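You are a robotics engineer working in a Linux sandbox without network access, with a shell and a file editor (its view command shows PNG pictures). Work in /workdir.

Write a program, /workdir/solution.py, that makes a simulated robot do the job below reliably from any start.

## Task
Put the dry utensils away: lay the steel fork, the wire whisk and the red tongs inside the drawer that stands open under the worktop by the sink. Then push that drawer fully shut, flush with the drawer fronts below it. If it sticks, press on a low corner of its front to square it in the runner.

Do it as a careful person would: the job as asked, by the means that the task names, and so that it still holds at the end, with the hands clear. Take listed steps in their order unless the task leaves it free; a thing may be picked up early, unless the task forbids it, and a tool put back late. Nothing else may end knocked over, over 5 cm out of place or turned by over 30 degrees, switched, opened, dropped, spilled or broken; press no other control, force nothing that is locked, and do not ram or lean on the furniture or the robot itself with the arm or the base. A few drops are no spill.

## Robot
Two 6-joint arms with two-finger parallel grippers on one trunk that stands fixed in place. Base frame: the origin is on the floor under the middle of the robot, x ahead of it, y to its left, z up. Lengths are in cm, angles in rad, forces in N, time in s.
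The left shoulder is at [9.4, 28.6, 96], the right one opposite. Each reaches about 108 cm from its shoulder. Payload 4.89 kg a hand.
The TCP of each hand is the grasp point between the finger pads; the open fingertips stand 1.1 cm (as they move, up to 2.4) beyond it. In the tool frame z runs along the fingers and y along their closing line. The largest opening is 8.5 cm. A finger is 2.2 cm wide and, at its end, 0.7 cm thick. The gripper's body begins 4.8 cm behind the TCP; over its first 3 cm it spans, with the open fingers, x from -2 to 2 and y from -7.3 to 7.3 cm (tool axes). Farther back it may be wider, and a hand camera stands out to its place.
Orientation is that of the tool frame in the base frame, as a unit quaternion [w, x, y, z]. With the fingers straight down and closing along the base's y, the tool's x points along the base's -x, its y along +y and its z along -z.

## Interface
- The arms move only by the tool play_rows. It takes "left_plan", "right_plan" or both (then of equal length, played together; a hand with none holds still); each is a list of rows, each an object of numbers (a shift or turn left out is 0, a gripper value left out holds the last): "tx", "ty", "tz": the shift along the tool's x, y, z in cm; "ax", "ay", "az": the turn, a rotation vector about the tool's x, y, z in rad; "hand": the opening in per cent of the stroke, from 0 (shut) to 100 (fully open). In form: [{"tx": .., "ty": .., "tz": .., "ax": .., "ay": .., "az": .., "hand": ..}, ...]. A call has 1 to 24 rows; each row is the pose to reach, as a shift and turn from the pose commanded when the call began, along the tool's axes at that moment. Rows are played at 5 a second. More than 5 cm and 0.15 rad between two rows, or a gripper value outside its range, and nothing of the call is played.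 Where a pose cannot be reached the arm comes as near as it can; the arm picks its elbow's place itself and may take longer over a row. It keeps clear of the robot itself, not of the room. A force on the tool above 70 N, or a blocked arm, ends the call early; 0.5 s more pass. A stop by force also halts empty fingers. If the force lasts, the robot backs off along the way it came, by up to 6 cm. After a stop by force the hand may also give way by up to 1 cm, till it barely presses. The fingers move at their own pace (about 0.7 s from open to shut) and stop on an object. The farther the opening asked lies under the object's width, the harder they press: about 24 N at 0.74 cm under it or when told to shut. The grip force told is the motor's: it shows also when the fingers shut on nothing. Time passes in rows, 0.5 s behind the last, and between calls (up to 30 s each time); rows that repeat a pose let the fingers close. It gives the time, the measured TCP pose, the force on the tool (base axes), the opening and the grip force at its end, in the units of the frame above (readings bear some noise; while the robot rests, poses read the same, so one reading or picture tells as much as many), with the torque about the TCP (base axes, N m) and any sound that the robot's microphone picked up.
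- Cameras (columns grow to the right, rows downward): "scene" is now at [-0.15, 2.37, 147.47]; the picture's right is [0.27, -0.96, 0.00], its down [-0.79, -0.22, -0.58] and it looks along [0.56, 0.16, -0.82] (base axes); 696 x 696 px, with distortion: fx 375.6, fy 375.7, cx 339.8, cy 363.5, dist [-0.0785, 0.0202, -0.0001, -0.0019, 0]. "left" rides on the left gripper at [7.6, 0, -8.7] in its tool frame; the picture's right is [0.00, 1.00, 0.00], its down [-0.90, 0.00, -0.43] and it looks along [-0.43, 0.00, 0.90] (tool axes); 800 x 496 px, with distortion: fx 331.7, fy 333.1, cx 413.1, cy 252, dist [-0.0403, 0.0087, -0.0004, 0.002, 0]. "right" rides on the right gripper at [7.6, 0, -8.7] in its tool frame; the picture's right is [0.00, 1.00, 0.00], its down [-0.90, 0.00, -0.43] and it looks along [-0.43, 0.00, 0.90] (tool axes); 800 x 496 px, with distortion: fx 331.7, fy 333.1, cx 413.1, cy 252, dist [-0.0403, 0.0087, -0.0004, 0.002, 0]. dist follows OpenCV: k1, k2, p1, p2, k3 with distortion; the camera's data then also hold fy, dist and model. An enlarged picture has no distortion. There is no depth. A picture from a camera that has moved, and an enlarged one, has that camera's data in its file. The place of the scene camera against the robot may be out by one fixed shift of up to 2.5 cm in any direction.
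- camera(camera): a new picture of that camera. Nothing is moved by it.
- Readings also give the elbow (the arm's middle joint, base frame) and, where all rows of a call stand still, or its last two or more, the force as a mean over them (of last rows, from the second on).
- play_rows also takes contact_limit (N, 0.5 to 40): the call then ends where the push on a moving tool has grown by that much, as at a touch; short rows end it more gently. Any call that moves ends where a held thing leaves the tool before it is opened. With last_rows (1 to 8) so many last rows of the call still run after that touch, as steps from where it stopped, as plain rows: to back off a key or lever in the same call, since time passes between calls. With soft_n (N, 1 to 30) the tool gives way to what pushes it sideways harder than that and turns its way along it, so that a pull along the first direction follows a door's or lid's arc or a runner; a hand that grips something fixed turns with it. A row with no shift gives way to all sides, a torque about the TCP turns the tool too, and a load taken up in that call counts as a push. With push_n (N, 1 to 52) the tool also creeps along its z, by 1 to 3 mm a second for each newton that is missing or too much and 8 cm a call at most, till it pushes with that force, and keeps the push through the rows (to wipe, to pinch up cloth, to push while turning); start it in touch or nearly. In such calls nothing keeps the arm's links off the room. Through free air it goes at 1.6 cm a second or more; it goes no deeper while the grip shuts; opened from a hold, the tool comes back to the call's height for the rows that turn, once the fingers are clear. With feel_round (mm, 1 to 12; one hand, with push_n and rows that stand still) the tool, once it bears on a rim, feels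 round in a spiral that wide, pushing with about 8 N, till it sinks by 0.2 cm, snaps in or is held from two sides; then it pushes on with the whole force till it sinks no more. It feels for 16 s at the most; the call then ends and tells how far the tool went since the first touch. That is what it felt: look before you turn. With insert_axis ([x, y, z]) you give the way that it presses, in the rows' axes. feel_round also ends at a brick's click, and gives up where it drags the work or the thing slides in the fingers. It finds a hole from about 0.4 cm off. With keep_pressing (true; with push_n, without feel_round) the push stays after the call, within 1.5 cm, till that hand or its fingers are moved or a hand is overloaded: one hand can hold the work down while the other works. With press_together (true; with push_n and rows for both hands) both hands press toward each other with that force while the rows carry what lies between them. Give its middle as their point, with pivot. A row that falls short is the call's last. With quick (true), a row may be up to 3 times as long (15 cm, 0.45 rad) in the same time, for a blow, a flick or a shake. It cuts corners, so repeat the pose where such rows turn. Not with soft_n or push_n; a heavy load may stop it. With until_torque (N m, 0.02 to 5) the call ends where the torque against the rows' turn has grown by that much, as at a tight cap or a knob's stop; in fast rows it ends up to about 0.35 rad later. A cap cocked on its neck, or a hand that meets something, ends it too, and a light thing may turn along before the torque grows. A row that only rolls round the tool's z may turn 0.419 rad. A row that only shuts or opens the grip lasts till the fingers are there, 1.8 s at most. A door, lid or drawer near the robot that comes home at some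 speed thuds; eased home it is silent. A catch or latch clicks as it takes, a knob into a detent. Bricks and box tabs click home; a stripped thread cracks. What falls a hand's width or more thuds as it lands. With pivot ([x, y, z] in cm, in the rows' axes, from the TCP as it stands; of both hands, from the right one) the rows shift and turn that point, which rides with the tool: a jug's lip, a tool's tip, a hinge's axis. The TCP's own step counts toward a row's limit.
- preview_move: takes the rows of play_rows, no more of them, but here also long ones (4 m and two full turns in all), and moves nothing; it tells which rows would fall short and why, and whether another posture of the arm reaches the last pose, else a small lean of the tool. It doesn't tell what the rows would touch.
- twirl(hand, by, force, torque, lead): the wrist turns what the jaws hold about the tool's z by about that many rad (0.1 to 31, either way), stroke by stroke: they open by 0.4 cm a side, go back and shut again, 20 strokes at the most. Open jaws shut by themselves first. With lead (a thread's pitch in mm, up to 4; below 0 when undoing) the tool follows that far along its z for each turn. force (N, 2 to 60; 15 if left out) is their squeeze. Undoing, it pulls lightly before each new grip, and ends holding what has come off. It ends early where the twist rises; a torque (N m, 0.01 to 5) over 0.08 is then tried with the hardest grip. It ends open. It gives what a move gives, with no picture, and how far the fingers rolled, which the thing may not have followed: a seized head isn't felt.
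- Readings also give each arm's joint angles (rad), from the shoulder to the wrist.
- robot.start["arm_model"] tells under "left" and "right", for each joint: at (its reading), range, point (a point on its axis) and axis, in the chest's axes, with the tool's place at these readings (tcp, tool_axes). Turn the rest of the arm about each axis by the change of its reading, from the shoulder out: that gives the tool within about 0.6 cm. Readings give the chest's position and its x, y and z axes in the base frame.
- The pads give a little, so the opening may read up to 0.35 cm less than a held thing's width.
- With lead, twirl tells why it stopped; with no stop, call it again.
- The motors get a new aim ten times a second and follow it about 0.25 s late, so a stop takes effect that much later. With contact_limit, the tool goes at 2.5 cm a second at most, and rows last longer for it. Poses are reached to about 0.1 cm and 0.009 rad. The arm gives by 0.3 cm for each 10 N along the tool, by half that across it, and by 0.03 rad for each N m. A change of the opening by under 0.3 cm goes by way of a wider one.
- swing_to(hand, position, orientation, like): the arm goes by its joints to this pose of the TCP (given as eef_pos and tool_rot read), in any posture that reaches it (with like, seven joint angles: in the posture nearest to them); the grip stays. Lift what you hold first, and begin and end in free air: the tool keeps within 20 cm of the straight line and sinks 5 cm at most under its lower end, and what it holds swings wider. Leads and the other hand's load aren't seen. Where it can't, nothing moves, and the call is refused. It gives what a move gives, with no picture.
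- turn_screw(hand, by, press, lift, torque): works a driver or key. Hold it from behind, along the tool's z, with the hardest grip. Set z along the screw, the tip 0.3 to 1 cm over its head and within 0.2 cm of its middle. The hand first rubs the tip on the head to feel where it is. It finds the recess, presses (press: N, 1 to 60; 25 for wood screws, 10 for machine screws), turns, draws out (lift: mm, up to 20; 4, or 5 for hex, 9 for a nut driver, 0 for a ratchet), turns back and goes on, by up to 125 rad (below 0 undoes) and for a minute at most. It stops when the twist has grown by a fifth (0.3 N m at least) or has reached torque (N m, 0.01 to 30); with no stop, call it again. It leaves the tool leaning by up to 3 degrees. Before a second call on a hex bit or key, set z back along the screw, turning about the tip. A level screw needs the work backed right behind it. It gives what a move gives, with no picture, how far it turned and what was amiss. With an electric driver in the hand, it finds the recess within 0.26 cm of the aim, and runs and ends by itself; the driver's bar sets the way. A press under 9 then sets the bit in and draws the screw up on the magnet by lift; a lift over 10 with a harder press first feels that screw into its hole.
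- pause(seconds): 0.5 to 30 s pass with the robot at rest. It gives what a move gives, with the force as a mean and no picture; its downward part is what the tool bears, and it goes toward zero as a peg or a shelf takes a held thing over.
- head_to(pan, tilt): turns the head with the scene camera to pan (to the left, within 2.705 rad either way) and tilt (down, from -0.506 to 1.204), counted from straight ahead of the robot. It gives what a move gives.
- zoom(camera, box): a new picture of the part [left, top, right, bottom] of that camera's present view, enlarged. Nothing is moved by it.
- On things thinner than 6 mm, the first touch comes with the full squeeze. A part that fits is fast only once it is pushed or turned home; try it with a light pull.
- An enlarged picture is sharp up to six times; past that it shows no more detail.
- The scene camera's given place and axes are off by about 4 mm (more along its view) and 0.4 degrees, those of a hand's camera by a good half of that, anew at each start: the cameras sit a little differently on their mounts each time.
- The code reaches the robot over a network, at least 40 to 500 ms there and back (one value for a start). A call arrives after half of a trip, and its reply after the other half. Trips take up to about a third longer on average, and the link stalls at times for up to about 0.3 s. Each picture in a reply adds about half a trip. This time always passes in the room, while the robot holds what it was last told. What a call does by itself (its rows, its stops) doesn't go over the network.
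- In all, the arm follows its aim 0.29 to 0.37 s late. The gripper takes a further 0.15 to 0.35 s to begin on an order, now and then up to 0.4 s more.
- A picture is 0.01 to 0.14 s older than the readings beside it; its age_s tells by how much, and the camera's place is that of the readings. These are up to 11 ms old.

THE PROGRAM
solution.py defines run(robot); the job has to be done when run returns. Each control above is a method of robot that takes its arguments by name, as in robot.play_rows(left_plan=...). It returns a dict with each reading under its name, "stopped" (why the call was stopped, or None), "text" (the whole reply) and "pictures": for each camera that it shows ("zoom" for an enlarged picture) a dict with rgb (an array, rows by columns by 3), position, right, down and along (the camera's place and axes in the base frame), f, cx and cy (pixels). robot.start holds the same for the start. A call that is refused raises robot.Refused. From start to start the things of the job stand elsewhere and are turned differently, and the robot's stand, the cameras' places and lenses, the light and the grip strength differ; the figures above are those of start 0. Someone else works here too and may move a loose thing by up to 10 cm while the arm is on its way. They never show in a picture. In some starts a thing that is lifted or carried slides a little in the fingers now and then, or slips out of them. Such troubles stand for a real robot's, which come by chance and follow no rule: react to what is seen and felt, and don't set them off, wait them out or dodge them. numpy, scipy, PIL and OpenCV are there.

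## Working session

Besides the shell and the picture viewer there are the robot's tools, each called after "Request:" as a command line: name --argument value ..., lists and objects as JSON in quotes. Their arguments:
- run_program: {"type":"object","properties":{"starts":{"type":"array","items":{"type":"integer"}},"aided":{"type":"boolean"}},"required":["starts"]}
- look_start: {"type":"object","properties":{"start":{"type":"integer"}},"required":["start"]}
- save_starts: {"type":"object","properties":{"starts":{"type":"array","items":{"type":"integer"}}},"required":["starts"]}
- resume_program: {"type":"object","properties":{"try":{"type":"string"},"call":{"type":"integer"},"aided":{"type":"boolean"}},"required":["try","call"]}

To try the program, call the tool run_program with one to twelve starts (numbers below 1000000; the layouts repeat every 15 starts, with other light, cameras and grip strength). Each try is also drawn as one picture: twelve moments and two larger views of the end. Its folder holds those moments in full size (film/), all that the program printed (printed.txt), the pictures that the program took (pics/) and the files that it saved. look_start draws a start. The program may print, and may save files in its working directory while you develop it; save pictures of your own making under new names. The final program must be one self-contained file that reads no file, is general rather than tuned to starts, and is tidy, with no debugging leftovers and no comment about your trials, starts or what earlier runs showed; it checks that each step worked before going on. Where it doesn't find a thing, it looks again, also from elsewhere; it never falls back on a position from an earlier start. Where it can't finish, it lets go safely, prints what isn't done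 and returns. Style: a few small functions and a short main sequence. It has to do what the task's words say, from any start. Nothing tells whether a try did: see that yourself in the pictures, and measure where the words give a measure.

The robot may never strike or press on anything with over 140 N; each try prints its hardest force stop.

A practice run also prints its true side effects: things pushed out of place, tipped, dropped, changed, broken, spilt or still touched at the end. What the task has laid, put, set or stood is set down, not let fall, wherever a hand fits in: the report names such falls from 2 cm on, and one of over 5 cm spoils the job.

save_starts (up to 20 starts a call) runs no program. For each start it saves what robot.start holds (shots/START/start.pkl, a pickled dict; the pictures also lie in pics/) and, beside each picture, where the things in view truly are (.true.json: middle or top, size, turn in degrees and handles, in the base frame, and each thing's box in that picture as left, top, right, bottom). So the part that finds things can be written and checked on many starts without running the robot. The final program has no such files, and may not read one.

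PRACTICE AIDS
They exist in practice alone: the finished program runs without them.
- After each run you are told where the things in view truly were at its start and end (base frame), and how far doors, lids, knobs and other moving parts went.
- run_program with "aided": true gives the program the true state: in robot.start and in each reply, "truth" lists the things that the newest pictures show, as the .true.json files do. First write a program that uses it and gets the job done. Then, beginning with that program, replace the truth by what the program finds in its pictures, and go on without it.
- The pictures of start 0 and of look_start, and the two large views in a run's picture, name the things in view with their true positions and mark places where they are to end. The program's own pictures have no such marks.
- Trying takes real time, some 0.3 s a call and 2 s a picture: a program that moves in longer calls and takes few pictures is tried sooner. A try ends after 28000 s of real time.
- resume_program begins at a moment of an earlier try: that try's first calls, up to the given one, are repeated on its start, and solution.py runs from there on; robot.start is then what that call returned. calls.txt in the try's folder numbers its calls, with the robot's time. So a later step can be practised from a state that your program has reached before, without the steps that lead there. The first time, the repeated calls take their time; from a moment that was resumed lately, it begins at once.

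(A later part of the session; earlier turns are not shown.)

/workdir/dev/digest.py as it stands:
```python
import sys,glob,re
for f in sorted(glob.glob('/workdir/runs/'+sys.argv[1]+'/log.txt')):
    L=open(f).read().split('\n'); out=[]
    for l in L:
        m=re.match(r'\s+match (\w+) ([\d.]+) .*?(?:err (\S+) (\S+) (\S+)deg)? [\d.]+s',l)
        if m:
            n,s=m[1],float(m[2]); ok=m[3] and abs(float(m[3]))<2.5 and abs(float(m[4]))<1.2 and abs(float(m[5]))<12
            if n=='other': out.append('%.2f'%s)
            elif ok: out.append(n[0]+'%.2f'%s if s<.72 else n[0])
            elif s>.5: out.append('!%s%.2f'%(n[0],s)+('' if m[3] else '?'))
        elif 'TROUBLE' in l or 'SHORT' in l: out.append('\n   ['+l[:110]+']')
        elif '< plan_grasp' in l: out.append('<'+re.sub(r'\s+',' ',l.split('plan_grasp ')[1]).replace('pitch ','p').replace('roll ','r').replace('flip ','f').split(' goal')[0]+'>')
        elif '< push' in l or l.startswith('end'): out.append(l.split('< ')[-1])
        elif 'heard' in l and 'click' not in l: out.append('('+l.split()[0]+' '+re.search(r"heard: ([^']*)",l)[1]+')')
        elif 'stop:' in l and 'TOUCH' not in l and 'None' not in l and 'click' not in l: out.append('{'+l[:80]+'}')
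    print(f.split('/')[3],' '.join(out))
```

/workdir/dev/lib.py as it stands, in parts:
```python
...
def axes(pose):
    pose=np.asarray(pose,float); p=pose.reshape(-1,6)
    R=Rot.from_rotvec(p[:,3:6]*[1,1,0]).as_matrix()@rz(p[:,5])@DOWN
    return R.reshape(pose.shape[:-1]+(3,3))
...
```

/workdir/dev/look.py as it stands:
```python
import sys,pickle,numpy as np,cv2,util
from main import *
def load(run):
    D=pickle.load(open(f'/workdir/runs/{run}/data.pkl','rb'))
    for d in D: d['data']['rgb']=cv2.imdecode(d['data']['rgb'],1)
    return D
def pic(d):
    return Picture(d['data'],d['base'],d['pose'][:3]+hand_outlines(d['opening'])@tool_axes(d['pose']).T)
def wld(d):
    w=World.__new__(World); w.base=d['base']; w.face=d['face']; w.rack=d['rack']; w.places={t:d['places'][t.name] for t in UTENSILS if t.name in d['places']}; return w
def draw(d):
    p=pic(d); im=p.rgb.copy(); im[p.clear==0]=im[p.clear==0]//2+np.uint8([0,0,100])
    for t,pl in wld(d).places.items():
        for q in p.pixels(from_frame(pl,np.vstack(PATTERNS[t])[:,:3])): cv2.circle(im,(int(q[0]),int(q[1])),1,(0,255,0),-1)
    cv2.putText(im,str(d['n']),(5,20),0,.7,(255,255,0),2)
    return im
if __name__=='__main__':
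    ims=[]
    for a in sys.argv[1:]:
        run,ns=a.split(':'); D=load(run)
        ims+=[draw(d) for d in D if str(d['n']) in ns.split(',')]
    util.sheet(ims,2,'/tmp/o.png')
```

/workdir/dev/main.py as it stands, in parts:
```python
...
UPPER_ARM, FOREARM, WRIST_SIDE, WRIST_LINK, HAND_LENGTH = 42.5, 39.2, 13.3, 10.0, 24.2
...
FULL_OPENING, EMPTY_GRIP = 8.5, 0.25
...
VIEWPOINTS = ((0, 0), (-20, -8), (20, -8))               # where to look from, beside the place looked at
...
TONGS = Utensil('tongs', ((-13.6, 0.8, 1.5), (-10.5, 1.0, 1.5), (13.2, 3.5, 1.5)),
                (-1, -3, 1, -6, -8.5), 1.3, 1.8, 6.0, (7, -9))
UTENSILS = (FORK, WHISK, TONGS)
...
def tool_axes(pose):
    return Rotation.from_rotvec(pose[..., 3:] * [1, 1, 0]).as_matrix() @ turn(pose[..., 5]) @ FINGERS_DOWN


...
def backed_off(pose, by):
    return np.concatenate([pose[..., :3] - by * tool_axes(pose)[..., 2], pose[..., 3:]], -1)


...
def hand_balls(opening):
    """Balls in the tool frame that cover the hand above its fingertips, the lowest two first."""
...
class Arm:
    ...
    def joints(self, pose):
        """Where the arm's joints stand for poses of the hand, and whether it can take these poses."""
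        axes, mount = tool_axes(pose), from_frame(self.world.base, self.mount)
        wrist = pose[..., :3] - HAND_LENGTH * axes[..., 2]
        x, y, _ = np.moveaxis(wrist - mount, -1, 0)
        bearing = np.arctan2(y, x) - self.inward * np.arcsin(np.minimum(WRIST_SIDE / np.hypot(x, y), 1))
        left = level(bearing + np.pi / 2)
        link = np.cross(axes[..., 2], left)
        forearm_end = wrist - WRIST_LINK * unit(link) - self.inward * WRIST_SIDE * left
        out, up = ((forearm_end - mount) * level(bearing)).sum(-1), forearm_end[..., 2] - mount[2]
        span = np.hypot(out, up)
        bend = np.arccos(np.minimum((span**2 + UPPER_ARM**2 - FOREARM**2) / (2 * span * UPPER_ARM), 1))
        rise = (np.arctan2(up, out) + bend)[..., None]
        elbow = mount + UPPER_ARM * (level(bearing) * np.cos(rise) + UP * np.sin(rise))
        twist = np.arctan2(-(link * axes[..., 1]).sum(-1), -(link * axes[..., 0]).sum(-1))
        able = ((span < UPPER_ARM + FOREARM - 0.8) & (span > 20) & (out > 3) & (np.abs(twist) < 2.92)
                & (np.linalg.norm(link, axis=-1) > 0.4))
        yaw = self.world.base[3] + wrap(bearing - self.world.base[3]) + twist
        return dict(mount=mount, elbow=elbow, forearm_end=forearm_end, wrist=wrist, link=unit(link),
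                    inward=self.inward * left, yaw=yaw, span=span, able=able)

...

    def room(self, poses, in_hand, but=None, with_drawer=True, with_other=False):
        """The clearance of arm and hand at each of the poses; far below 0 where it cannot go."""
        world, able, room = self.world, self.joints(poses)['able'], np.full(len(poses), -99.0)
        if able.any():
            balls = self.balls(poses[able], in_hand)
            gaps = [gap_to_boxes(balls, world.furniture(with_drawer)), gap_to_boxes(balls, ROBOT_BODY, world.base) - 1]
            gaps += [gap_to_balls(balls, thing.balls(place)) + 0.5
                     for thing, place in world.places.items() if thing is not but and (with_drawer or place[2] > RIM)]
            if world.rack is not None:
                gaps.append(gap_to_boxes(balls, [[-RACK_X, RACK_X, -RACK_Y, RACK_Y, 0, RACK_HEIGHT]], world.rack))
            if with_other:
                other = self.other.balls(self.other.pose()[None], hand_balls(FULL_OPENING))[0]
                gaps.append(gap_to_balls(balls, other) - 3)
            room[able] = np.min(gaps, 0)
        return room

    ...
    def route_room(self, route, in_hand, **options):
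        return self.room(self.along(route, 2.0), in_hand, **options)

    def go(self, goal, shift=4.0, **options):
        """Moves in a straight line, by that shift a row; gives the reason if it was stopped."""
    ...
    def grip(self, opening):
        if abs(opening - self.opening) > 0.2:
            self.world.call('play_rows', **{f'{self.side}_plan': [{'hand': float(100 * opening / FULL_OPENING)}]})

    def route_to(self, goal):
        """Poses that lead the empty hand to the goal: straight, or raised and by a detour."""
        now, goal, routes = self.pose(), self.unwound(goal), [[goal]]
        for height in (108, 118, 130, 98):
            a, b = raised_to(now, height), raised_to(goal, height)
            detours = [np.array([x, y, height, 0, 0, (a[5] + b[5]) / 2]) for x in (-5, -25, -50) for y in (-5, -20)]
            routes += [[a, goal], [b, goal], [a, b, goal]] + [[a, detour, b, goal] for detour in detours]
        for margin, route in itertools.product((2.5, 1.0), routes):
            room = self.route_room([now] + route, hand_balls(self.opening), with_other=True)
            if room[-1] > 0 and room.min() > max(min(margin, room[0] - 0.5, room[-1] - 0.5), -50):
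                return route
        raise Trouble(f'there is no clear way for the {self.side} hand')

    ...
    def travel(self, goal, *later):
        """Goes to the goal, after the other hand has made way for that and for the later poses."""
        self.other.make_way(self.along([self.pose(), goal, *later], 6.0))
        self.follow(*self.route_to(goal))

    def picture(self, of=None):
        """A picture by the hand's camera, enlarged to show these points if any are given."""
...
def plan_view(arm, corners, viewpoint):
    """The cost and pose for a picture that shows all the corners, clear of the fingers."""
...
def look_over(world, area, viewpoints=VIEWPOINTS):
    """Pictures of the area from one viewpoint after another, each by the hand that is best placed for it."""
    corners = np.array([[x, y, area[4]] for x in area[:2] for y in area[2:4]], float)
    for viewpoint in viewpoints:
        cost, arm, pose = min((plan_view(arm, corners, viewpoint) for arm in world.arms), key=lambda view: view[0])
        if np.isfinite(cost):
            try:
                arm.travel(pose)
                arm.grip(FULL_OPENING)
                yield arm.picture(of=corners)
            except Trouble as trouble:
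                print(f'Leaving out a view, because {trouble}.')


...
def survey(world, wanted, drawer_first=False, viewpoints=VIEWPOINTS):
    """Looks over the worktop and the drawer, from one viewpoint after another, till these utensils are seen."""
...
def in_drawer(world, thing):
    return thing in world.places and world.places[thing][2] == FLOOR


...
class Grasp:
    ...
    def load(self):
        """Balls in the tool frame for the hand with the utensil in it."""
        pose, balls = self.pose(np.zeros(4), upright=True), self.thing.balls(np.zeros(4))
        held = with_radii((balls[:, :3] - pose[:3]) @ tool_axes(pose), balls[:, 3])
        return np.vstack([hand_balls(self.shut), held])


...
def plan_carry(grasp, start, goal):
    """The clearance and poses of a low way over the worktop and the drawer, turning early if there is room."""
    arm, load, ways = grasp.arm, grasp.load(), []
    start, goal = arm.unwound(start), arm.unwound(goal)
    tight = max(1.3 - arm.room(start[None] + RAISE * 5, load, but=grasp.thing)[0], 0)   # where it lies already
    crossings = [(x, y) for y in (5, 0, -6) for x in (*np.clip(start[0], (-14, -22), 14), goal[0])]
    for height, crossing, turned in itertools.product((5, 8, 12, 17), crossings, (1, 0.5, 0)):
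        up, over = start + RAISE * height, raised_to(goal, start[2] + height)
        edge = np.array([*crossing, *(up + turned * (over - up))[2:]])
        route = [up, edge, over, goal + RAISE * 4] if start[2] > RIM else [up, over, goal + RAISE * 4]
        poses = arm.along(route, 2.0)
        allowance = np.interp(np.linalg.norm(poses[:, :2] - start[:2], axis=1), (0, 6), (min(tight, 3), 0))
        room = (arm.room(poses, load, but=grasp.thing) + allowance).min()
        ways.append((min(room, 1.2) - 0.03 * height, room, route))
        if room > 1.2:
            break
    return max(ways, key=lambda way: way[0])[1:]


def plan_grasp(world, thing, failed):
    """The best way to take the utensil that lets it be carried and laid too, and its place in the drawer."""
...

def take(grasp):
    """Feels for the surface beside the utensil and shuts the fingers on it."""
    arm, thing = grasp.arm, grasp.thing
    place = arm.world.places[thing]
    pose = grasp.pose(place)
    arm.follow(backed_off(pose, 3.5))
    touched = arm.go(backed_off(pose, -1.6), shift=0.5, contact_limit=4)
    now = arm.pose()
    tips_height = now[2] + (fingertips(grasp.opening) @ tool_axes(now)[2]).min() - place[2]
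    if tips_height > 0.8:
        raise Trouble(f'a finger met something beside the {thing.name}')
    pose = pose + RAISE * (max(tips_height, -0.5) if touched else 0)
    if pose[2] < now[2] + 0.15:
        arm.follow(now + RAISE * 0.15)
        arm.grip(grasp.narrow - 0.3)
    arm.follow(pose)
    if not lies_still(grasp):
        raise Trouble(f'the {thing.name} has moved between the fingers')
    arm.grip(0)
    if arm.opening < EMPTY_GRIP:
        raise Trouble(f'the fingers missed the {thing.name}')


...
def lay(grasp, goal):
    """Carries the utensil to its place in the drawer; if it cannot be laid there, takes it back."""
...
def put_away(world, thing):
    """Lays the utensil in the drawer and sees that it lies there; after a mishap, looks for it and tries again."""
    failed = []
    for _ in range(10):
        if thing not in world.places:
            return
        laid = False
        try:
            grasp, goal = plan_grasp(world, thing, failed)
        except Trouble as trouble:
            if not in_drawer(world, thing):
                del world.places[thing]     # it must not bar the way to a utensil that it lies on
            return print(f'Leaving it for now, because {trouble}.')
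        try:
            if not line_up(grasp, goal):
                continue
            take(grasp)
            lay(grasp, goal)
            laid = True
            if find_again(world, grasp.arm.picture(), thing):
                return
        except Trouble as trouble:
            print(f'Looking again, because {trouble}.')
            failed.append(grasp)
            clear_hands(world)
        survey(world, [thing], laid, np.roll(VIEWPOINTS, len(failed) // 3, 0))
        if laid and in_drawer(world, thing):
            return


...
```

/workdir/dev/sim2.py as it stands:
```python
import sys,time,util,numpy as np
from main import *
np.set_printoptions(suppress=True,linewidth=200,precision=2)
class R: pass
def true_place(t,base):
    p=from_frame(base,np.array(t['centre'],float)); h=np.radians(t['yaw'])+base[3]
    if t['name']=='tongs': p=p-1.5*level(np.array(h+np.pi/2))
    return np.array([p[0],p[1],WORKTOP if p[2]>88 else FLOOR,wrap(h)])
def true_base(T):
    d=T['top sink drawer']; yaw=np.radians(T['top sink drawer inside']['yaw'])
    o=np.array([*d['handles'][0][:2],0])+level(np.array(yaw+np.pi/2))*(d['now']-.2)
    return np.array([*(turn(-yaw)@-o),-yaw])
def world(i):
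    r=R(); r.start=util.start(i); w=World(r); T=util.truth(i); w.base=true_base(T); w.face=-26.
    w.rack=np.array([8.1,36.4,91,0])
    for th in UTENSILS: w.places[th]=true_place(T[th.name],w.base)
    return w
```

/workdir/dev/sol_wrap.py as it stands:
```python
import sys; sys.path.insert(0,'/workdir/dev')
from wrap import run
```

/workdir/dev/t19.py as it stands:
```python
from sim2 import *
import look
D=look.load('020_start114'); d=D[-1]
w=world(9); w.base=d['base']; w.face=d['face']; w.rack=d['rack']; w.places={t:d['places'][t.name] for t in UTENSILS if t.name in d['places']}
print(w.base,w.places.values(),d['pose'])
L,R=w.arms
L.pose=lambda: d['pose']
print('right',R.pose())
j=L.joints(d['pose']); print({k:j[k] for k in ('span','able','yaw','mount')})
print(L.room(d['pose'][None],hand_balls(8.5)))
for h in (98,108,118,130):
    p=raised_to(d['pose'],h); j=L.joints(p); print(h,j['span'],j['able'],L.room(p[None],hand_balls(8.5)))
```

```bash
cd /workdir/dev; export OMP_NUM_THREADS=1 OPENBLAS_NUM_THREADS=1; cat >> t19.py <<'E'
m=w.readings['arm_model']['left']; print(m['range'])
import main,inspect
def twist(arm,pose):
    j=arm.joints(pose); axes=tool_axes(pose); link=j['link']
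    return np.arctan2(-(link*axes[...,1]).sum(-1),-(link*axes[...,0]).sum(-1))
print(twist(L,d['pose']))
print(twist(L,np.array([3.7,-13.9,79.6,0,-.209,3.14])))
E
python3 t19.py | tail -4; grep -B3 -A12 "no clear" ../runs/018_start84/log.txt | head -50;  cat ../runs/018_start84/printed.txt
```

```text
130 91.21994549312365 False [-99.]
[[-2.96706, 2.96706], [-1.65806, 1.95477], [0.0, 0.0], [0.03491, 2.86234], [-1.15192, 4.76475], [-2.96706, 2.96706], [-3.05433, 3.05433]]
2.920977509106022
2.914395471160761
Looking again, because there is no clear way for the left hand.
The drawer is shut.
```

```bash
cd /workdir; cat runs/020_start108/log.txt | cut -c1-200 | tail -75; cat runs/020_start108/printed.txt
```

```text
    match fork 0.38 [-33.7  16.5  91. ] -176 true [-11.9 -11.2  77.6] err 18.7 -29.9 -3deg 0.4s
99 t=184 zoom right eye [  6.  -22.4 118.6]
    match fork 0.60 [-23.5  -3.3  76.8] 82 true [-11.9 -11.2  77.6] err 10.7 -9.1 -104deg 0.3s
101 t=186 zoom right eye [  7.8 -13.2 120.5]
    match fork 0.28 [21.7 16.8 91. ] 35 true [-11.9 -11.2  77.6] err -36.3 -24.3 -151deg 0.3s
103 t=189 zoom right eye [  0.1  -4.7 143.6]
    match fork 0.53 [-48.3  37.   91. ] -112 true [-11.9 -11.2  77.6] err 31.1 -51.8 62deg 0.4s
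105 t=191 zoom right eye [  2.   -3.1 134.7]
    match fork 0.50 [-32.6  15.8  91. ] 177 true [-11.9 -11.2  77.6] err 17.8 -29.1 -9deg 0.4s
105 < survey 
105 > plan_grasp whisk
105 < plan_grasp right at -4.0 flip 0 pitch 0 roll 0 o5.2 goal [  8.  -14.   76.8   0. ]
107 t=196 camera right eye [  2.2   4.7 115. ]
    match whisk 0.72 [12.8  9.  91. ] 19 true [12.7  9.1 93.7] err 0.1 -0.1 0deg 0.4s
110 t=200 camera right eye [  2.    5.1 107.1]
    match whisk 0.84 [12.6  8.9 91. ] 19 true [12.7  9.1 93.7] err -0.1 -0.1 0deg 0.3s
110 > take
112 t=204   stop: row 10 (right hand): TOUCH [] [array([ 8.7,  7.6, 93.1, -0. ,  0. ,  0.3])]
114 t=205 camera right eye [  1.8   5.3 102.2]
    match whisk 0.90 [12.8  9.1 91. ] 21 true [12.7  9.1 93.7] err 0.1 -0.0 2deg 0.3s
115 < take [8.52, 1.98]
115 > lay
120 t=222   stop: row 11 (right hand): TOUCH [] [array([  3.8, -13.9,  79.4,   0. ,  -0. ,  -0. ])]
124 < lay 
125 t=228 camera right eye [ -3.3 -13.9 107.1]
    match whisk 0.80 [  8.3 -13.8  76.8] 1 true [  8.  -13.8  79.4] err 0.2 0.0 1deg 0.3s
125 > plan_grasp tongs
125 < plan_grasp right at -1.0 flip 3 pitch -12 roll 0 o7.0 goal [  6.   -9.   76.8 180. ]
127 t=236 camera right eye [-29.4  14.1 116.5]
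    match tongs 0.83 [-27.1  14.   91. ] -180 true [-28.   14.   92.5] err -1.0 -0.1 0deg 0.1s
130 t=239 camera right eye [-30.1  14.3 108.5]
    match tongs 1.03 [-27.  14.  91.] -180 true [-28.   14.   92.5] err -1.1 -0.1 0deg 0.1s
130 > take
132 t=244   stop: row 11 (right hand): TOUCH [] [array([-26. ,  13.9,  92.8,  -0. ,   0.2,   0. ])]
134 t=245 camera right eye [-31.1  14.1 103.7]
    match tongs 1.03 [-27.  14.  91.] -179 true [-28.   14.   92.5] err -1.0 -0.1 0deg 0.0s
135 < take [8.52, 1.24]
135 > lay
140 t=263   stop: row 10 (right hand): TOUCH [] [array([ 7.2, -9.2, 79.6,  0. ,  0.2, -0. ])]
144 < lay 
145 t=269 camera right eye [  1.7  -8.9 108.5]
    match tongs 0.92 [ 5.6 -9.2 76.8] 177 true [ 4.7 -9.1 78.2] err -0.9 -0.0 -0deg 0.1s
145 > survey
147 t=273 zoom right eye [  7.7 -13.1 120.8]
    match fork 0.13 [28.  21.8 91. ] 39 true [-12.  -12.1  77.6] err -39.5 -34.5 -140deg 0.4s
149 t=276 zoom right eye [ -0.2  -4.6 143.2]
    match fork 0.53 [-48.4  36.8  91. ] -111 true [-12.  -12.1  77.6] err 37.1 -48.4 69deg 0.6s
151 t=278 zoom right eye [  2.4  -3.1 134.9]
    match fork 0.21 [-35.6  28.3  91. ] 64 true [-12.  -12.1  77.6] err 24.3 -40.1 -115deg 0.5s
153 t=281 zoom right eye [  6.  -22.3 118.8]
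    match tongs 1.04 [ 5.  -9.2 76.8] 177 true [ 4.7 -9.1 78.2] err -0.3 0.0 0deg 0.1s
    match whisk 0.83 [  8.1 -14.4  76.8] 1 true [  8.  -14.   79.4] err 0.0 -0.4 1deg 0.3s
    match fork 0.58 [-23.5  -2.9  76.8] 82 true [-12.  -12.1  77.6] err 11.7 -9.0 -97deg 0.4s
155 t=284 zoom right eye [ -4.5 -10.4 121.3]
    match fork 0.17 [30.4 20.8 91. ] 57 true [-12.  -12.1  77.6] err -41.9 -33.5 -123deg 0.4s
158 t=289 zoom left eye [-38.3  -9.6 142.5]
    match fork 0.38 [-47.1  19.7  91. ] -101 true [-12.  -12.1  77.6] err 35.6 -31.3 79deg 0.7s
160 t=292 zoom left eye [-21.9  -7.  133.6]
    match fork 0.23 [-30.8  30.   91. ] 157 true [-12.  -12.1  77.6] err 19.4 -41.8 -22deg 0.6s
163 t=296 zoom left eye [-15.1 -16.4 118. ]
    match tongs 1.00 [ 5.3 -9.3 76.8] 177 true [ 4.7 -9.1 78.2] err -0.6 0.2 0deg 0.1s
    match whisk 0.75 [  8.  -14.2  76.8] 1 true [  8.  -14.   79.4] err -0.0 -0.2 1deg 0.3s
    match fork 0.54 [-10.3 -12.5  76.8] 0 true [-12.  -12.1  77.6] err -1.6 0.4 -180deg 0.4s
166 t=303 zoom right eye [  6.1   3.8 134.4]
    match fork 0.12 [30.  19.5 91. ] 34 true [-12.  -12.1  77.6] err -41.5 -32.2 -146deg 0.4s
168 t=306 zoom right eye [-19.9  -9.4 142.2]
    match fork 0.38 [-45.7  18.9  91. ] 79 true [-12.  -12.1  77.6] err 34.2 -30.5 -100deg 0.5s
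170 t=308 zoom right eye [ -4.8   1.1 137.5]
    match fork 0.20 [-36.2  30.3  91. ] 25 true [-12.  -12.1  77.6] err 24.8 -42.1 -155deg 0.6s
172 t=311 zoom right eye [ -1.9 -10.8 121. ]
    match tongs 0.95 [ 5.4 -9.2 76.8] 177 true [ 4.7 -9.1 78.2] err -0.7 -0.0 -0deg 0.1s
    match whisk 0.88 [  8.2 -14.1  76.8] 0 true [  8.  -14.   79.4] err 0.1 -0.1 0deg 0.3s
    match fork 0.48 [ -1.9 -11.7  76.8] -169 true [-12.  -12.1  77.6] err -10.1 -0.5 12deg 0.4s
172 < survey 
end 172 311.4
Looking again, because forced drop.
Looking again, because a finger met something beside the fork.
Not done: the fork is not in the drawer.
Not done: the drawer is not shut.
```

```bash
cd /workdir/dev; export OMP_NUM_THREADS=1; cat ../runs/020_start108/log.txt | cut -c1-200 | sed -n 25,85p; python3 look.py 020_start108:153,163,172,145
```

```text
14 < plan_grasp right at -1.3 flip 3 pitch -12 roll 0 o3.2 goal [-14.  -12.   76.8 135. ]
16 t=28 camera right eye [-24.4  23.  116.5]
    match fork 1.04 [-24.3  23.   91. ] 161 true [-24.2  22.8  92.1] err 0.2 -0.2 1deg 0.3s
19 t=32 camera right eye [-27.   24.2 108.5]
    match fork 0.99 [-24.2  23.   91. ] 160 true [-24.2  22.8  92.1] err 0.1 -0.2 -1deg 0.2s
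19 > take
21 t=36   stop: row 11 (right hand): TOUCH [] [array([-22.8,  22.2,  93.5,   0.1,   0.2,  -0.4])]
23 t=38 camera right eye [-27.8  24.5 103.8]
    match fork 0.94 [-24.2  23.   91. ] 161 true [-24.2  22.8  92.1] err 0.1 -0.2 1deg 0.2s
24 < take [8.52, 0.84]
26 TROUBLE forced drop fork [-18.2  13.5  98.8   0.1   0.2  -0.4]
29 > clear_hands
31 < clear_hands 
31 > survey
34 t=55 zoom right eye [  5.9   3.8 134. ]
    match fork 0.53 [-18.3  14.9  91. ] 140 true [-19.6  14.7  93.9] err -0.8 -1.0 3deg 0.4s
36 t=58 zoom right eye [-19.5  -9.7 142.8]
    match fork 0.71 [-19.  15.  91.] 141 true [-19.6  14.7  93.9] err -0.3 -0.7 5deg 0.6s
38 t=61 zoom right eye [ -4.9   1.4 137.5]
    match fork 0.73 [-18.7  14.5  91. ] 142 true [-19.6  14.7  93.9] err -0.8 -0.5 6deg 0.5s
40 t=63 zoom right eye [ -2.  -11.  120.7]
    match fork 0.42 [ 9.   3.3 76.8] -173 true [-19.6  14.7  93.9] err -28.5 -11.6 51deg 0.4s
40 < survey 
40 > plan_grasp fork
40 < plan_grasp right at -6.5 flip 0 pitch 0 roll 0 o3.4 goal [-12.  -12.   76.8 180. ]
42 t=75 camera right eye [ -7.6   6.2 115.4]
    match fork 0.63 [-19.7  15.1  91. ] 140 true [-19.6  14.7  93.9] err 0.3 -0.2 4deg 0.3s
45 t=79 camera right eye [ -8.9   6.  107.1]
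    match fork 0.68 [-20.9  15.6  91. ] 137 true [-19.6  14.7  93.9] err 1.5 0.2 1deg 0.2s
45 > take
47 t=82   stop: row 4 (right hand): TOUCH [] [array([-16.1,  11.3,  96.3,   0. ,  -0. ,   2.4])]
47 < take TROUBLE a finger met something beside the fork
47 > clear_hands
48 < clear_hands 
48 > survey
51 t=87 zoom right eye [  6.    4.2 134.3]
    match fork 0.53 [-18.3  15.   91. ] 140 true [-19.6  14.7  93.9] err -0.7 -1.1 3deg 0.5s
53 t=90 zoom right eye [-20.   -9.1 142.4]
    match fork 0.72 [-19.1  15.1  91. ] 141 true [-19.6  14.7  93.9] err -0.1 -0.7 5deg 0.5s
55 t=92 zoom right eye [ -4.8   0.9 137.9]
    match fork 0.74 [-18.5  14.4  91. ] 143 true [-19.6  14.7  93.9] err -1.1 -0.6 7deg 0.5s
57 t=96 zoom right eye [ -2.3 -10.6 120.9]
    match fork 0.39 [-19.8   1.7  76.8] -174 true [-19.6  14.7  93.9] err -8.9 9.5 50deg 0.4s
57 < survey 
57 > plan_grasp fork
57 < plan_grasp right at -6.5 flip 3 pitch 0 roll 0 o2.2 goal [-12.  -12.   76.8 180. ]
59 t=112 camera right eye [-18.9  15.1 115.1]
    match fork 0.79 [-20.   14.9  91. ] 136 true [-19.6  14.7  93.9] err 0.4 0.1 -0deg 0.2s
62 t=116 camera right eye [-20.7  15.8 107.2]
    match fork 0.83 [-19.7  14.7  91. ] 137 true [-19.6  14.7  93.9] err 0.0 0.0 1deg 0.2s
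62 > take
64 t=120   stop: row 10 (right hand): TOUCH [] [array([-15. ,  10.2,  93.4,  -0. ,   0. ,  -0.8])]
66 t=121 camera right eye [-20.4  15.5 102.2]
    match fork 0.86 [-19.8  14.9  91. ] 135 true [-19.6  14.7  93.9] err 0.3 -0.0 -1deg 0.2s
67 < take [8.52, 1.18]
67 > lay
72 t=139   stop: row 11 (right hand): TOUCH [] [array([ -5.5, -11.9,  79.1,   0. ,   0. ,  -0. ])]
76 < lay 
77 t=145 camera right eye [-13.3 -11.7 107.1]
    match fork 0.40 [-13.  -11.   76.8] -180 true [-11.9 -11.2  77.6] err 1.1 -0.3 -6deg 0.1s
77 > survey
```

View /tmp/o.png

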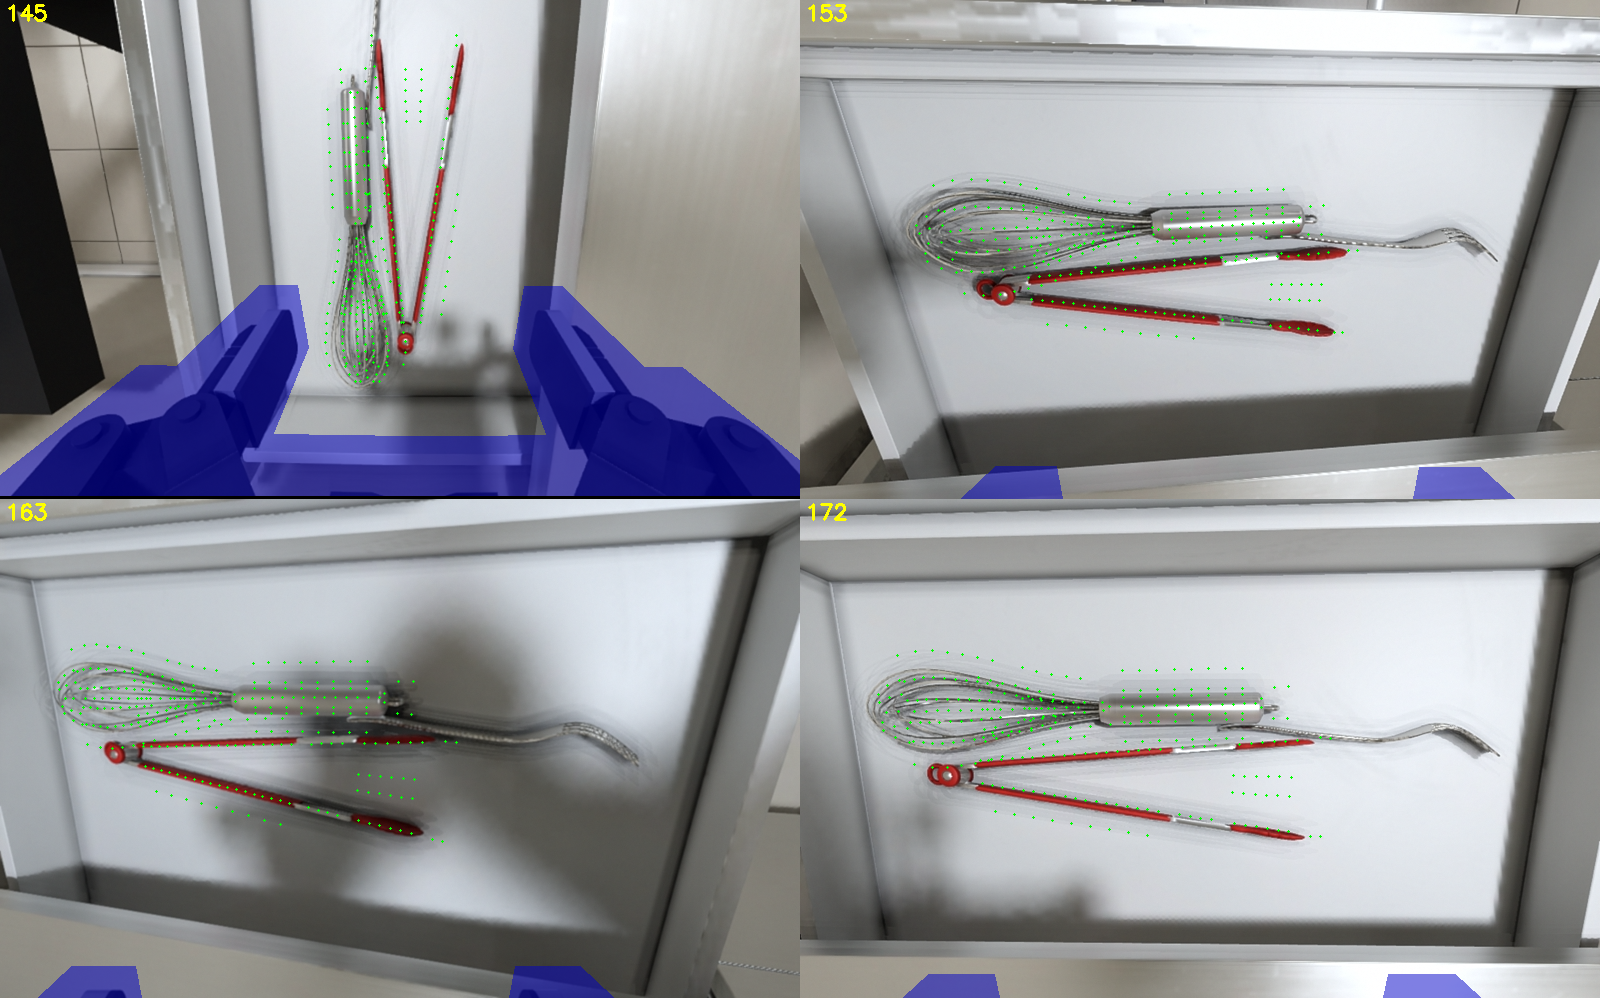

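```bash
cd /workdir/dev; python3 digest.py '020_start107'; grep -n -E "plan_grasp |TROUBLE|TOUCH|< take|< lay" ../runs/020_start107/log.txt | cut -c1-190 | head -70
```

```text
020_start107 0.81 0.90 0.93 w t f <left at -1.3 f0 p0 r0 o3.2> f f f 
   [25 TROUBLE forced drop fork [-24.9  14.5  98.5   0.   -0.    0.1]] f <left at 5.8 f0 p-12 r-6 o4.8> f f 
   [42 < take TROUBLE a finger met something beside the fork] f <left at 5.8 f3 p-12 r-6 o3.6> f f 
   [55 < take TROUBLE a finger met something beside the fork] !f0.51 !f0.51 !f0.54 f <left at 5.8 f0 p-12 r-6 o4.8> f f 
   [79 < take TROUBLE a finger met something beside the fork] !f0.52 !f0.53 f <left at 5.8 f3 p-12 r-6 o3.6> f f 
   [102 < take TROUBLE a finger met something beside the fork] !f0.53 !f0.57 f <left at 0.7 f0 p0 r-35 o3.1> !f0.70 <left at -6.5 f0 p0 r0 o2.2> f0.66 <left at 5.8 f0 p-12 r-6 o4.8> f f 
   [130 < take TROUBLE a finger met something beside the fork] f <left at 0.7 f0 p0 r-25 o1.9> !f0.83 f 
   [143 < take TROUBLE a finger met something beside the fork] f <left at 0.7 f3 p-12 r-25 o3.1> f f f 
   [174 < lay TROUBLE the left hand was held up: stopped in row 7 (left hand): the force on the tool changed by as] f <right at -4.0 f3 p0 r18 o5.2> w w w w <left at -1.0 f3 p12 r0 o7.0> t <left at -1.0 f3 p0 r0 o7.0> t t t t f f0.67 t w !f0.55 <left at 0.7 f0 p0 r0 o3.1> f f f 
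   [262 < lay TROUBLE the fork did not come down in the hand] f <left at -1.3 f3 p0 r0 o2.0> f f f 
   [293 < lay TROUBLE the fork did not come down in the hand] f <left at 0.7 f0 p0 r0 o3.1> f f f 
   [324 < lay TROUBLE the fork did not come down in the hand] f f0.70 t w !f0.57 <left at -1.3 f3 p0 r0 o2.0> f f f f push -0.00 end 376 917.9
22:13 > plan_grasp fork
23:13 < plan_grasp left at -1.3 flip 0 pitch 0 roll 0 o3.2 goal [-14.  -12.   76.8  45. ]
29:20 t=44   stop: row 10 (left hand): TOUCH [] [array([-25.3,  20.6,  93.4,  -0. ,  -0. ,   0.1])]
32:23 < take [0.84, 8.53]
33:25 TROUBLE forced drop fork [-24.9  14.5  98.5   0.   -0.    0.1]
42:35 > plan_grasp fork
43:35 < plan_grasp left at 5.8 flip 0 pitch -12 roll -6 o4.8 goal [-14.  -12.   76.8  45. ]
49:42 t=87   stop: row 5 (left hand): TOUCH [] [array([-18.7,  16.9,  96. ,  -0.1,  -0.2,   0.2])]
50:42 < take TROUBLE a finger met something beside the fork
59:48 > plan_grasp fork
60:48 < plan_grasp left at 5.8 flip 3 pitch -12 roll -6 o3.6 goal [-14.  -12.   76.8 315. ]
66:55 t=118   stop: row 5 (left hand): TOUCH [] [array([-19.9,  17. ,  96.2,  -0.1,  -0.2,   3.4])]
67:55 < take TROUBLE a finger met something beside the fork
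84:72 > plan_grasp fork
85:72 < plan_grasp left at 5.8 flip 0 pitch -12 roll -6 o4.8 goal [-14.  -12.   76.8  45. ]
91:79 t=174   stop: row 5 (left hand): TOUCH [] [array([-18.9,  17. ,  96. ,  -0.1,  -0.2,   0.3])]
92:79 < take TROUBLE a finger met something beside the fork
109:95 > plan_grasp fork
110:95 < plan_grasp left at 5.8 flip 3 pitch -12 roll -6 o3.6 goal [-14.  -12.   76.8 315. ]
116:102 t=228   stop: row 5 (left hand): TOUCH [] [array([-19.5,  17.1,  96.2,  -0.1,  -0.2,   3.4])]
117:102 < take TROUBLE a finger met something beside the fork
134:119 > plan_grasp fork
135:119 < plan_grasp left at 0.7 flip 0 pitch 0 roll -35 o3.1 goal [-14.  -12.   76.8  45. ]
138:121 > plan_grasp fork
139:121 < plan_grasp left at -6.5 flip 0 pitch 0 roll 0 o2.2 goal [-12.  -12.   76.8   0. ]
142:123 > plan_grasp fork
143:123 < plan_grasp left at 5.8 flip 0 pitch -12 roll -6 o4.8 goal [-14.  -12.   76.8  45. ]
149:130 t=299   stop: row 5 (left hand): TOUCH [] [array([-18.7,  16.9,  96. ,  -0.1,  -0.2,   0.3])]
150:130 < take TROUBLE a finger met something beside the fork
159:136 > plan_grasp fork
160:136 < plan_grasp left at 0.7 flip 0 pitch 0 roll -25 o1.9 goal [-14.  -12.   76.8  45. ]
166:143 t=329   stop: row 6 (left hand): TOUCH [] [array([-22.7,  16.3,  94.9,  -0.4,  -0.1,   0.3])]
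167:143 < take TROUBLE a finger met something beside the fork
176:150 > plan_grasp fork
177:150 < plan_grasp left at 0.7 flip 3 pitch -12 roll -25 o3.1 goal [-14.  -12.   76.8 315. ]
183:157 t=363   stop: row 7 (left hand): TOUCH [] [array([-24.3,  16.1,  94.9,  -0.4,  -0.3,   3.5])]
186:162 < take [0.44, 8.53]
188:166 t=386   stop: row 7 (left hand): TOUCH [] [array([-13.6, -12.3,  84.3,  -0.1,  -0.1,   2.4])]
189:172 t=399   stop: row 7 (left hand): TOUCH [] [array([-24.1,  15.9,  95.4,  -0.3,  -0.3,   3.5])]
190:174 < lay TROUBLE the left hand was held up: stopped in row 7 (left hand): the force on the tool changed by as much as was asked; the commanded pose now lies on the row's line, as far al
199:181 > plan_grasp whisk
200:181 < plan_grasp right at -4.0 flip 3 pitch 0 roll 18 o5.2 goal [  8.  -14.   76.8   0. ]
206:189 t=439   stop: row 9 (right hand): TOUCH [] [array([ 9.9,  8. , 93.9,  0.3, -0.1,  2.8])]
209:194 < take [8.49, 2.07]
211:199 t=463   stop: row 10 (right hand): TOUCH [] [array([  4. , -13.9,  79.9,   0. ,   0. ,   3.1])]
212:203 < lay 
215:204 > plan_grasp tongs
216:204 < plan_grasp left at -1.0 flip 3 pitch 12 roll 0 o7.0 goal [ -2.   -9.   76.8 180. ]
219:207 > plan_grasp tongs
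220:207 < plan_grasp left at -1.0 flip 3 pitch 0 roll 0 o7.0 goal [ -6.   -9.   76.8 180. ]
226:214 t=508   stop: row 11 (left hand): TOUCH [] [array([-29.5,  10.5,  93. ,  -0. ,   0. ,   0.4])]
229:217 < take [1.26, 8.47]
231:222 t=530   stop: row 10 (left hand): TOUCH [] [array([-5. , -9. , 79.9,  0. ,  0. , -0. ])]
232:226 < lay 
247:237 > plan_grasp fork
248:237 < plan_grasp left at 0.7 flip 0 pitch 0 roll 0 o3.1 goal [  0.  -12.   76.8   0. ]
254:245 t=588   stop: row 10 (left hand): TOUCH [] [array([-22.8,  15.7,  93.3,  -0. ,   0. ,   0.3])]
257:248 < take [0.72, 8.47]
259:253 t=608   stop: row 6 (left hand): TOUCH [] [array([  0.7, -11.9,  81.7,   0. ,  -0. ,   0. ])]
260:254 t=609   stop: row 2 (left hand): TOUCH [] [array([  0.7, -11.9,  81.7,   0. ,   0. ,   0. ])]
261:260 t=622   stop: row 8 (left hand): TOUCH [] [array([-23. ,  15.6,  93.6,   0. ,  -0. ,   0.3])]
262:262 < lay TROUBLE the fork did not come down in the hand
271:269 > plan_grasp fork
272:269 < plan_grasp left at -1.3 flip 3 pitch 0 roll 0 o2.0 goal [  0.  -12.   76.8   0. ]
278:276 t=662   stop: row 10 (left hand): TOUCH [] [array([-24.9,  15.4,  93.4,  -0. ,   0. ,   3.5])]
281:279 < take [0.84, 8.47]
283:284 t=682   stop: row 5 (left hand): TOUCH [] [array([ -1.2, -12. ,  81.9,   0. ,  -0. ,   3.1])]
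284:285 t=684   stop: row 3 (left hand): TOUCH [] [array([ -1.2, -12. ,  81.8,   0. ,  -0. ,   3.1])]
285:291 t=696   stop: row 8 (left hand): TOUCH [] [array([-24.8,  15.2,  93.7,   0. ,  -0. ,   3.5])]
286:293 < lay TROUBLE the fork did not come down in the hand
```

```bash
cd /workdir/dev; cp main.py main_v3.py; python3 - <<'E'
s=open('main.py').read()
def rep(a,b):
    global s
    assert s.count(a)==1,(s.count(a),a)
    s=s.replace(a,b)
rep('''"""Where the arm's joints stand for poses of the hand, and whether it can take these poses."""''',
    '''"""Where the arm's joints stand for poses of the hand; a strain above 0 is too near their limits."""''')
rep('''        able = ((span < UPPER_ARM + FOREARM - 0.8) & (span > 20) & (out > 3) & (np.abs(twist) < 2.92)
                & (np.linalg.norm(link, axis=-1) > 0.4))
''','''        strain = np.max([span + 0.8 - UPPER_ARM - FOREARM, 20 - span, 3 - out, 10 * (np.abs(twist) - 2.92),
                         10 * (0.4 - np.linalg.norm(link, axis=-1))], 0)
''')
rep("span=span, able=able)","span=span, strain=strain)")
rep('''    def room(self, poses, in_hand, but=None, with_drawer=True, with_other=False):
        """The clearance of arm and hand at each of the poses; far below 0 where it cannot go."""
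        world, able, room = self.world, self.joints(poses)['able'], np.full(len(poses), -99.0)
''','''    def room(self, poses, in_hand, but=None, with_drawer=True, with_other=False, first_reached=False):
        """The clearance of arm and hand at each of the poses; far below 0 where it cannot go."""
        world, strain, room = self.world, self.joints(poses)['strain'], np.full(len(poses), -99.0)
        able = strain < (max(strain[0], 0) + 0.2 if first_reached else 0)
''')
rep('''            room = self.route_room([now] + route, hand_balls(self.opening), with_other=True)
            if room[-1] > 0 and room.min() > max(min(margin, room[0] - 0.5, room[-1] - 0.5), -50):
''','''            room = self.route_room([now] + route, hand_balls(self.opening), with_other=True, first_reached=True)
            if room[-1] > 0 and room.min() > min(margin, room[0] - 0.5, room[-1] - 0.5):
''')
rep("room = (arm.room(poses, load, but=grasp.thing) + allowance).min()","room = (arm.room(poses, load, but=grasp.thing, first_reached=True) + allowance).min()")
open('main.py','w').write(s)
E
grep -n "able'" *.py | head
```

```text
core.py:221:        world, able = self.world, self.joints(poses)['able']
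main_v0.py:458:        world, able, room = self.world, self.joints(poses)['able'], np.full(len(poses), -99.0)
main_v1.py:475:        world, able, room = self.world, self.joints(poses)['able'], np.full(len(poses), -99.0)
main_v2.py:476:        world, able, room = self.world, self.joints(poses)['able'], np.full(len(poses), -99.0)
main_v3.py:482:        world, able, room = self.world, self.joints(poses)['able'], np.full(len(poses), -99.0)
t19.py:9:j=L.joints(d['pose']); print({k:j[k] for k in ('span','able','yaw','mount')})
t19.py:12:    p=raised_to(d['pose'],h); j=L.joints(p); print(h,j['span'],j['able'],L.room(p[None],hand_balls(8.5)))
v2.py:480:        world, able, room = self.world, self.joints(poses)['able'], np.full(len(poses), -99.0)
v3.py:481:        world, able, room = self.world, self.joints(poses)['able'], np.full(len(poses), -99.0)
```

```bash
cd /workdir/dev; export OMP_NUM_THREADS=1 OPENBLAS_NUM_THREADS=1; python3 - <<'E'
s=open('main.py').read()
def rep(a,b):
    global s
    assert s.count(a)==1,(s.count(a),a)
    s=s.replace(a,b)
rep('''    failed = []
    for _ in range(10):
        if thing not in world.places:
            return
        laid = False
        try:
''','''    failed, laid = [], None
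    for _ in range(10):
        if thing not in world.places:
            return
        try:
''')
rep('''            take(grasp)
            lay(grasp, goal)
            laid = True
''','''            take(grasp)
            laid = None
            lay(grasp, goal)
            laid = goal
''')
rep('''        survey(world, [thing], laid, np.roll(VIEWPOINTS, len(failed) // 3, 0))
        if laid and in_drawer(world, thing):
            return
''','''        survey(world, [thing], laid is not None, np.roll(VIEWPOINTS, len(failed) // 3, 0))
        if laid is not None:
            world.places.setdefault(thing, laid)    # it was felt to come down there, and is seen nowhere else
            if in_drawer(world, thing):
                return
''')
rep('''        cost, arm, pose = min((plan_view(arm, corners, viewpoint) for arm in world.arms), key=lambda view: view[0])
        if np.isfinite(cost):
            try:
                arm.travel(pose)
                arm.grip(FULL_OPENING)
                yield arm.picture(of=corners)
            except Trouble as trouble:
''','''        views = sorted((plan_view(arm, corners, viewpoint) for arm in world.arms), key=lambda view: view[0])
        for _, arm, pose in (view for view in views if np.isfinite(view[0])):
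            try:
                arm.travel(pose)
                arm.grip(FULL_OPENING)
                yield arm.picture(of=corners)
                break
            except Trouble as trouble:
''')
open('main.py','w').write(s)
E
cat > t19.py <<'E'
from sim2 import *
import look
D=look.load('020_start114'); d=D[-1]
w=world(9); w.base=d['base']; w.face=d['face']; w.rack=d['rack']; w.places={t:d['places'][t.name] for t in UTENSILS if t.name in d['places']}
L,R=w.arms
L.pose=lambda: d['pose']
g,goal=plan_grasp(w,TONGS,[]); print(g.arm.side,L.route_to(backed_off(g.pose(g.place),13)))
E
python3 t19.py; cat t9.py; time python3 t9.py | tail -50 | cut -c1-150
```

```text
left [array([-30.67,  10.75, 106.51,   0.08,  -0.19,  -2.73])]
from sim2 import *
from multiprocessing import Pool
def one(i):
    w=world(i); out='%2d '%i
    for th in UTENSILS:
        t=time.time()
        try:
            g,goal=plan_grasp(w,th,[]); p=g.pose(g.place); room,route=plan_carry(g,p,g.pose(goal,upright=True))
            out+='| %s %4.1f f%.0f p%3.0f r%3.0f o%.1f -> %s turn %4.0f h%2.0f %.1fs '%(g.arm.side[0],g.grip,g.flip,np.degrees(g.pitch),np.degrees(g.roll),g.opening,(goal[[0,1,3]]*[1,1,57.3]).round().astype(int),np.degrees(route[-1][5]-route[0][5]),route[0][2]-p[2],time.time()-t)
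            w.places[th]=goal
        except Trouble as e: out+='| NONE '
    return out
with Pool(2) as p: print('\n'.join(p.map(one,range(15))))
 0 | l -1.3 f3 p  0 r  0 o3.2 -> [-14 -12 135] turn  -36 h 8 1.7s | l -4.0 f3 p  0 r  0 o5.2 -> [  8 -14 180] turn  -38 h 5 1.9s | l -1.0 f0 p  0 r  0
 1 | l -1.3 f3 p  0 r  0 o3.2 -> [-14 -12 135] turn  -40 h 5 0.8s | r -4.0 f3 p  0 r-25 o5.2 -> [  8 -14 180] turn   -3 h 5 3.5s | l -1.0 f3 p 12 r  0
 2 | l -1.3 f0 p  0 r  0 o3.2 -> [-14 -12  45] turn   42 h12 2.5s | r -4.0 f0 p  0 r 18 o5.2 -> [  8 -14   0] turn   22 h 5 3.6s | l  1.0 f3 p 25 r  0
 3 | r -1.3 f3 p-12 r  0 o3.2 -> [-14 -12 135] turn  -25 h 5 0.7s | r -4.0 f0 p  0 r  0 o5.2 -> [  8 -14   0] turn  -19 h 5 1.1s | r -1.0 f0 p  0 r  0
 4 | l -1.3 f0 p  0 r  0 o3.2 -> [-14 -12 315] turn  -37 h12 4.1s | l -4.0 f3 p  0 r  0 o5.2 -> [  8 -14 180] turn   16 h 5 2.6s | l -1.0 f0 p  0 r  0
 5 | r -1.3 f3 p-12 r  0 o3.2 -> [-14 -12 135] turn  -40 h 5 4.7s | r -4.0 f3 p  0 r  0 o5.2 -> [  8 -14   0] turn   11 h 5 2.1s | l -1.0 f0 p  0 r  0
 6 | l -1.3 f0 p 25 r  0 o3.2 -> [-14 -12  45] turn -143 h 5 4.3s | r -4.0 f0 p  0 r  0 o5.2 -> [  8 -14   0] turn  -15 h 5 1.5s | l -1.0 f3 p-12 r  0
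 7 | l -1.3 f3 p-12 r  0 o3.2 -> [-14 -12 135] turn   37 h 5 4.7s | r -4.0 f3 p  0 r  0 o5.2 -> [  8 -14   0] turn   12 h 5 2.6s | l -1.0 f3 p  0 r  0
 8 | l -1.3 f3 p-12 r  0 o3.2 -> [-14 -12 315] turn  -45 h 5 4.7s | r -4.0 f3 p  0 r 18 o5.2 -> [  8 -14   0] turn    4 h 5 1.2s | l -1.0 f3 p  0 r  0
 9 | l -1.3 f3 p  0 r  0 o3.2 -> [-14 -12 135] turn  -38 h 5 2.3s | r -4.0 f0 p  0 r 12 o5.2 -> [  8 -14   0] turn   10 h 5 2.7s | l -1.0 f3 p 12 r  0
10 | l -1.3 f3 p  0 r  0 o3.2 -> [-14 -12 135] turn  -45 h 5 0.8s | r -4.0 f3 p  0 r-12 o5.2 -> [  8 -14 180] turn   -4 h 5 1.9s | l -1.0 f0 p-12 r  0
11 | l -1.3 f0 p  0 r  0 o3.2 -> [-14 -12 315] turn  -34 h 5 1.5s | l -4.0 f0 p  0 r  0 o5.2 -> [  8 -14   0] turn   21 h 5 2.5s | l -1.0 f0 p  0 r  0
12 | l -1.3 f0 p  0 r  0 o3.2 -> [-14 -12 135] turn  -11 h 8 2.5s | r -4.0 f0 p  0 r  0 o5.2 -> [  8 -14   0] turn  -18 h 5 1.9s | l -1.0 f3 p  0 r  0
13 | l -1.3 f0 p 25 r  0 o3.2 -> [-14 -12 135] turn  -53 h 5 4.9s | r -4.0 f0 p  0 r-12 o5.2 -> [  8 -14 180] turn    2 h 5 1.4s | r -1.0 f3 p  0 r  0
14 | l -1.3 f0 p  0 r  0 o3.2 -> [-14 -12 315] turn  -38 h 8 1.2s | r -4.0 f0 p-12 r 25 o5.2 -> [  8 -14   0] turn    3 h 5 4.4s | r -1.0 f0 p  0 r  6
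real	1m26.108s
user	2m39.984s
sys	0m2.258s
```

```bash
cd /workdir; cp dev/sol_wrap.py solution.py
```

```text
(no output)
```

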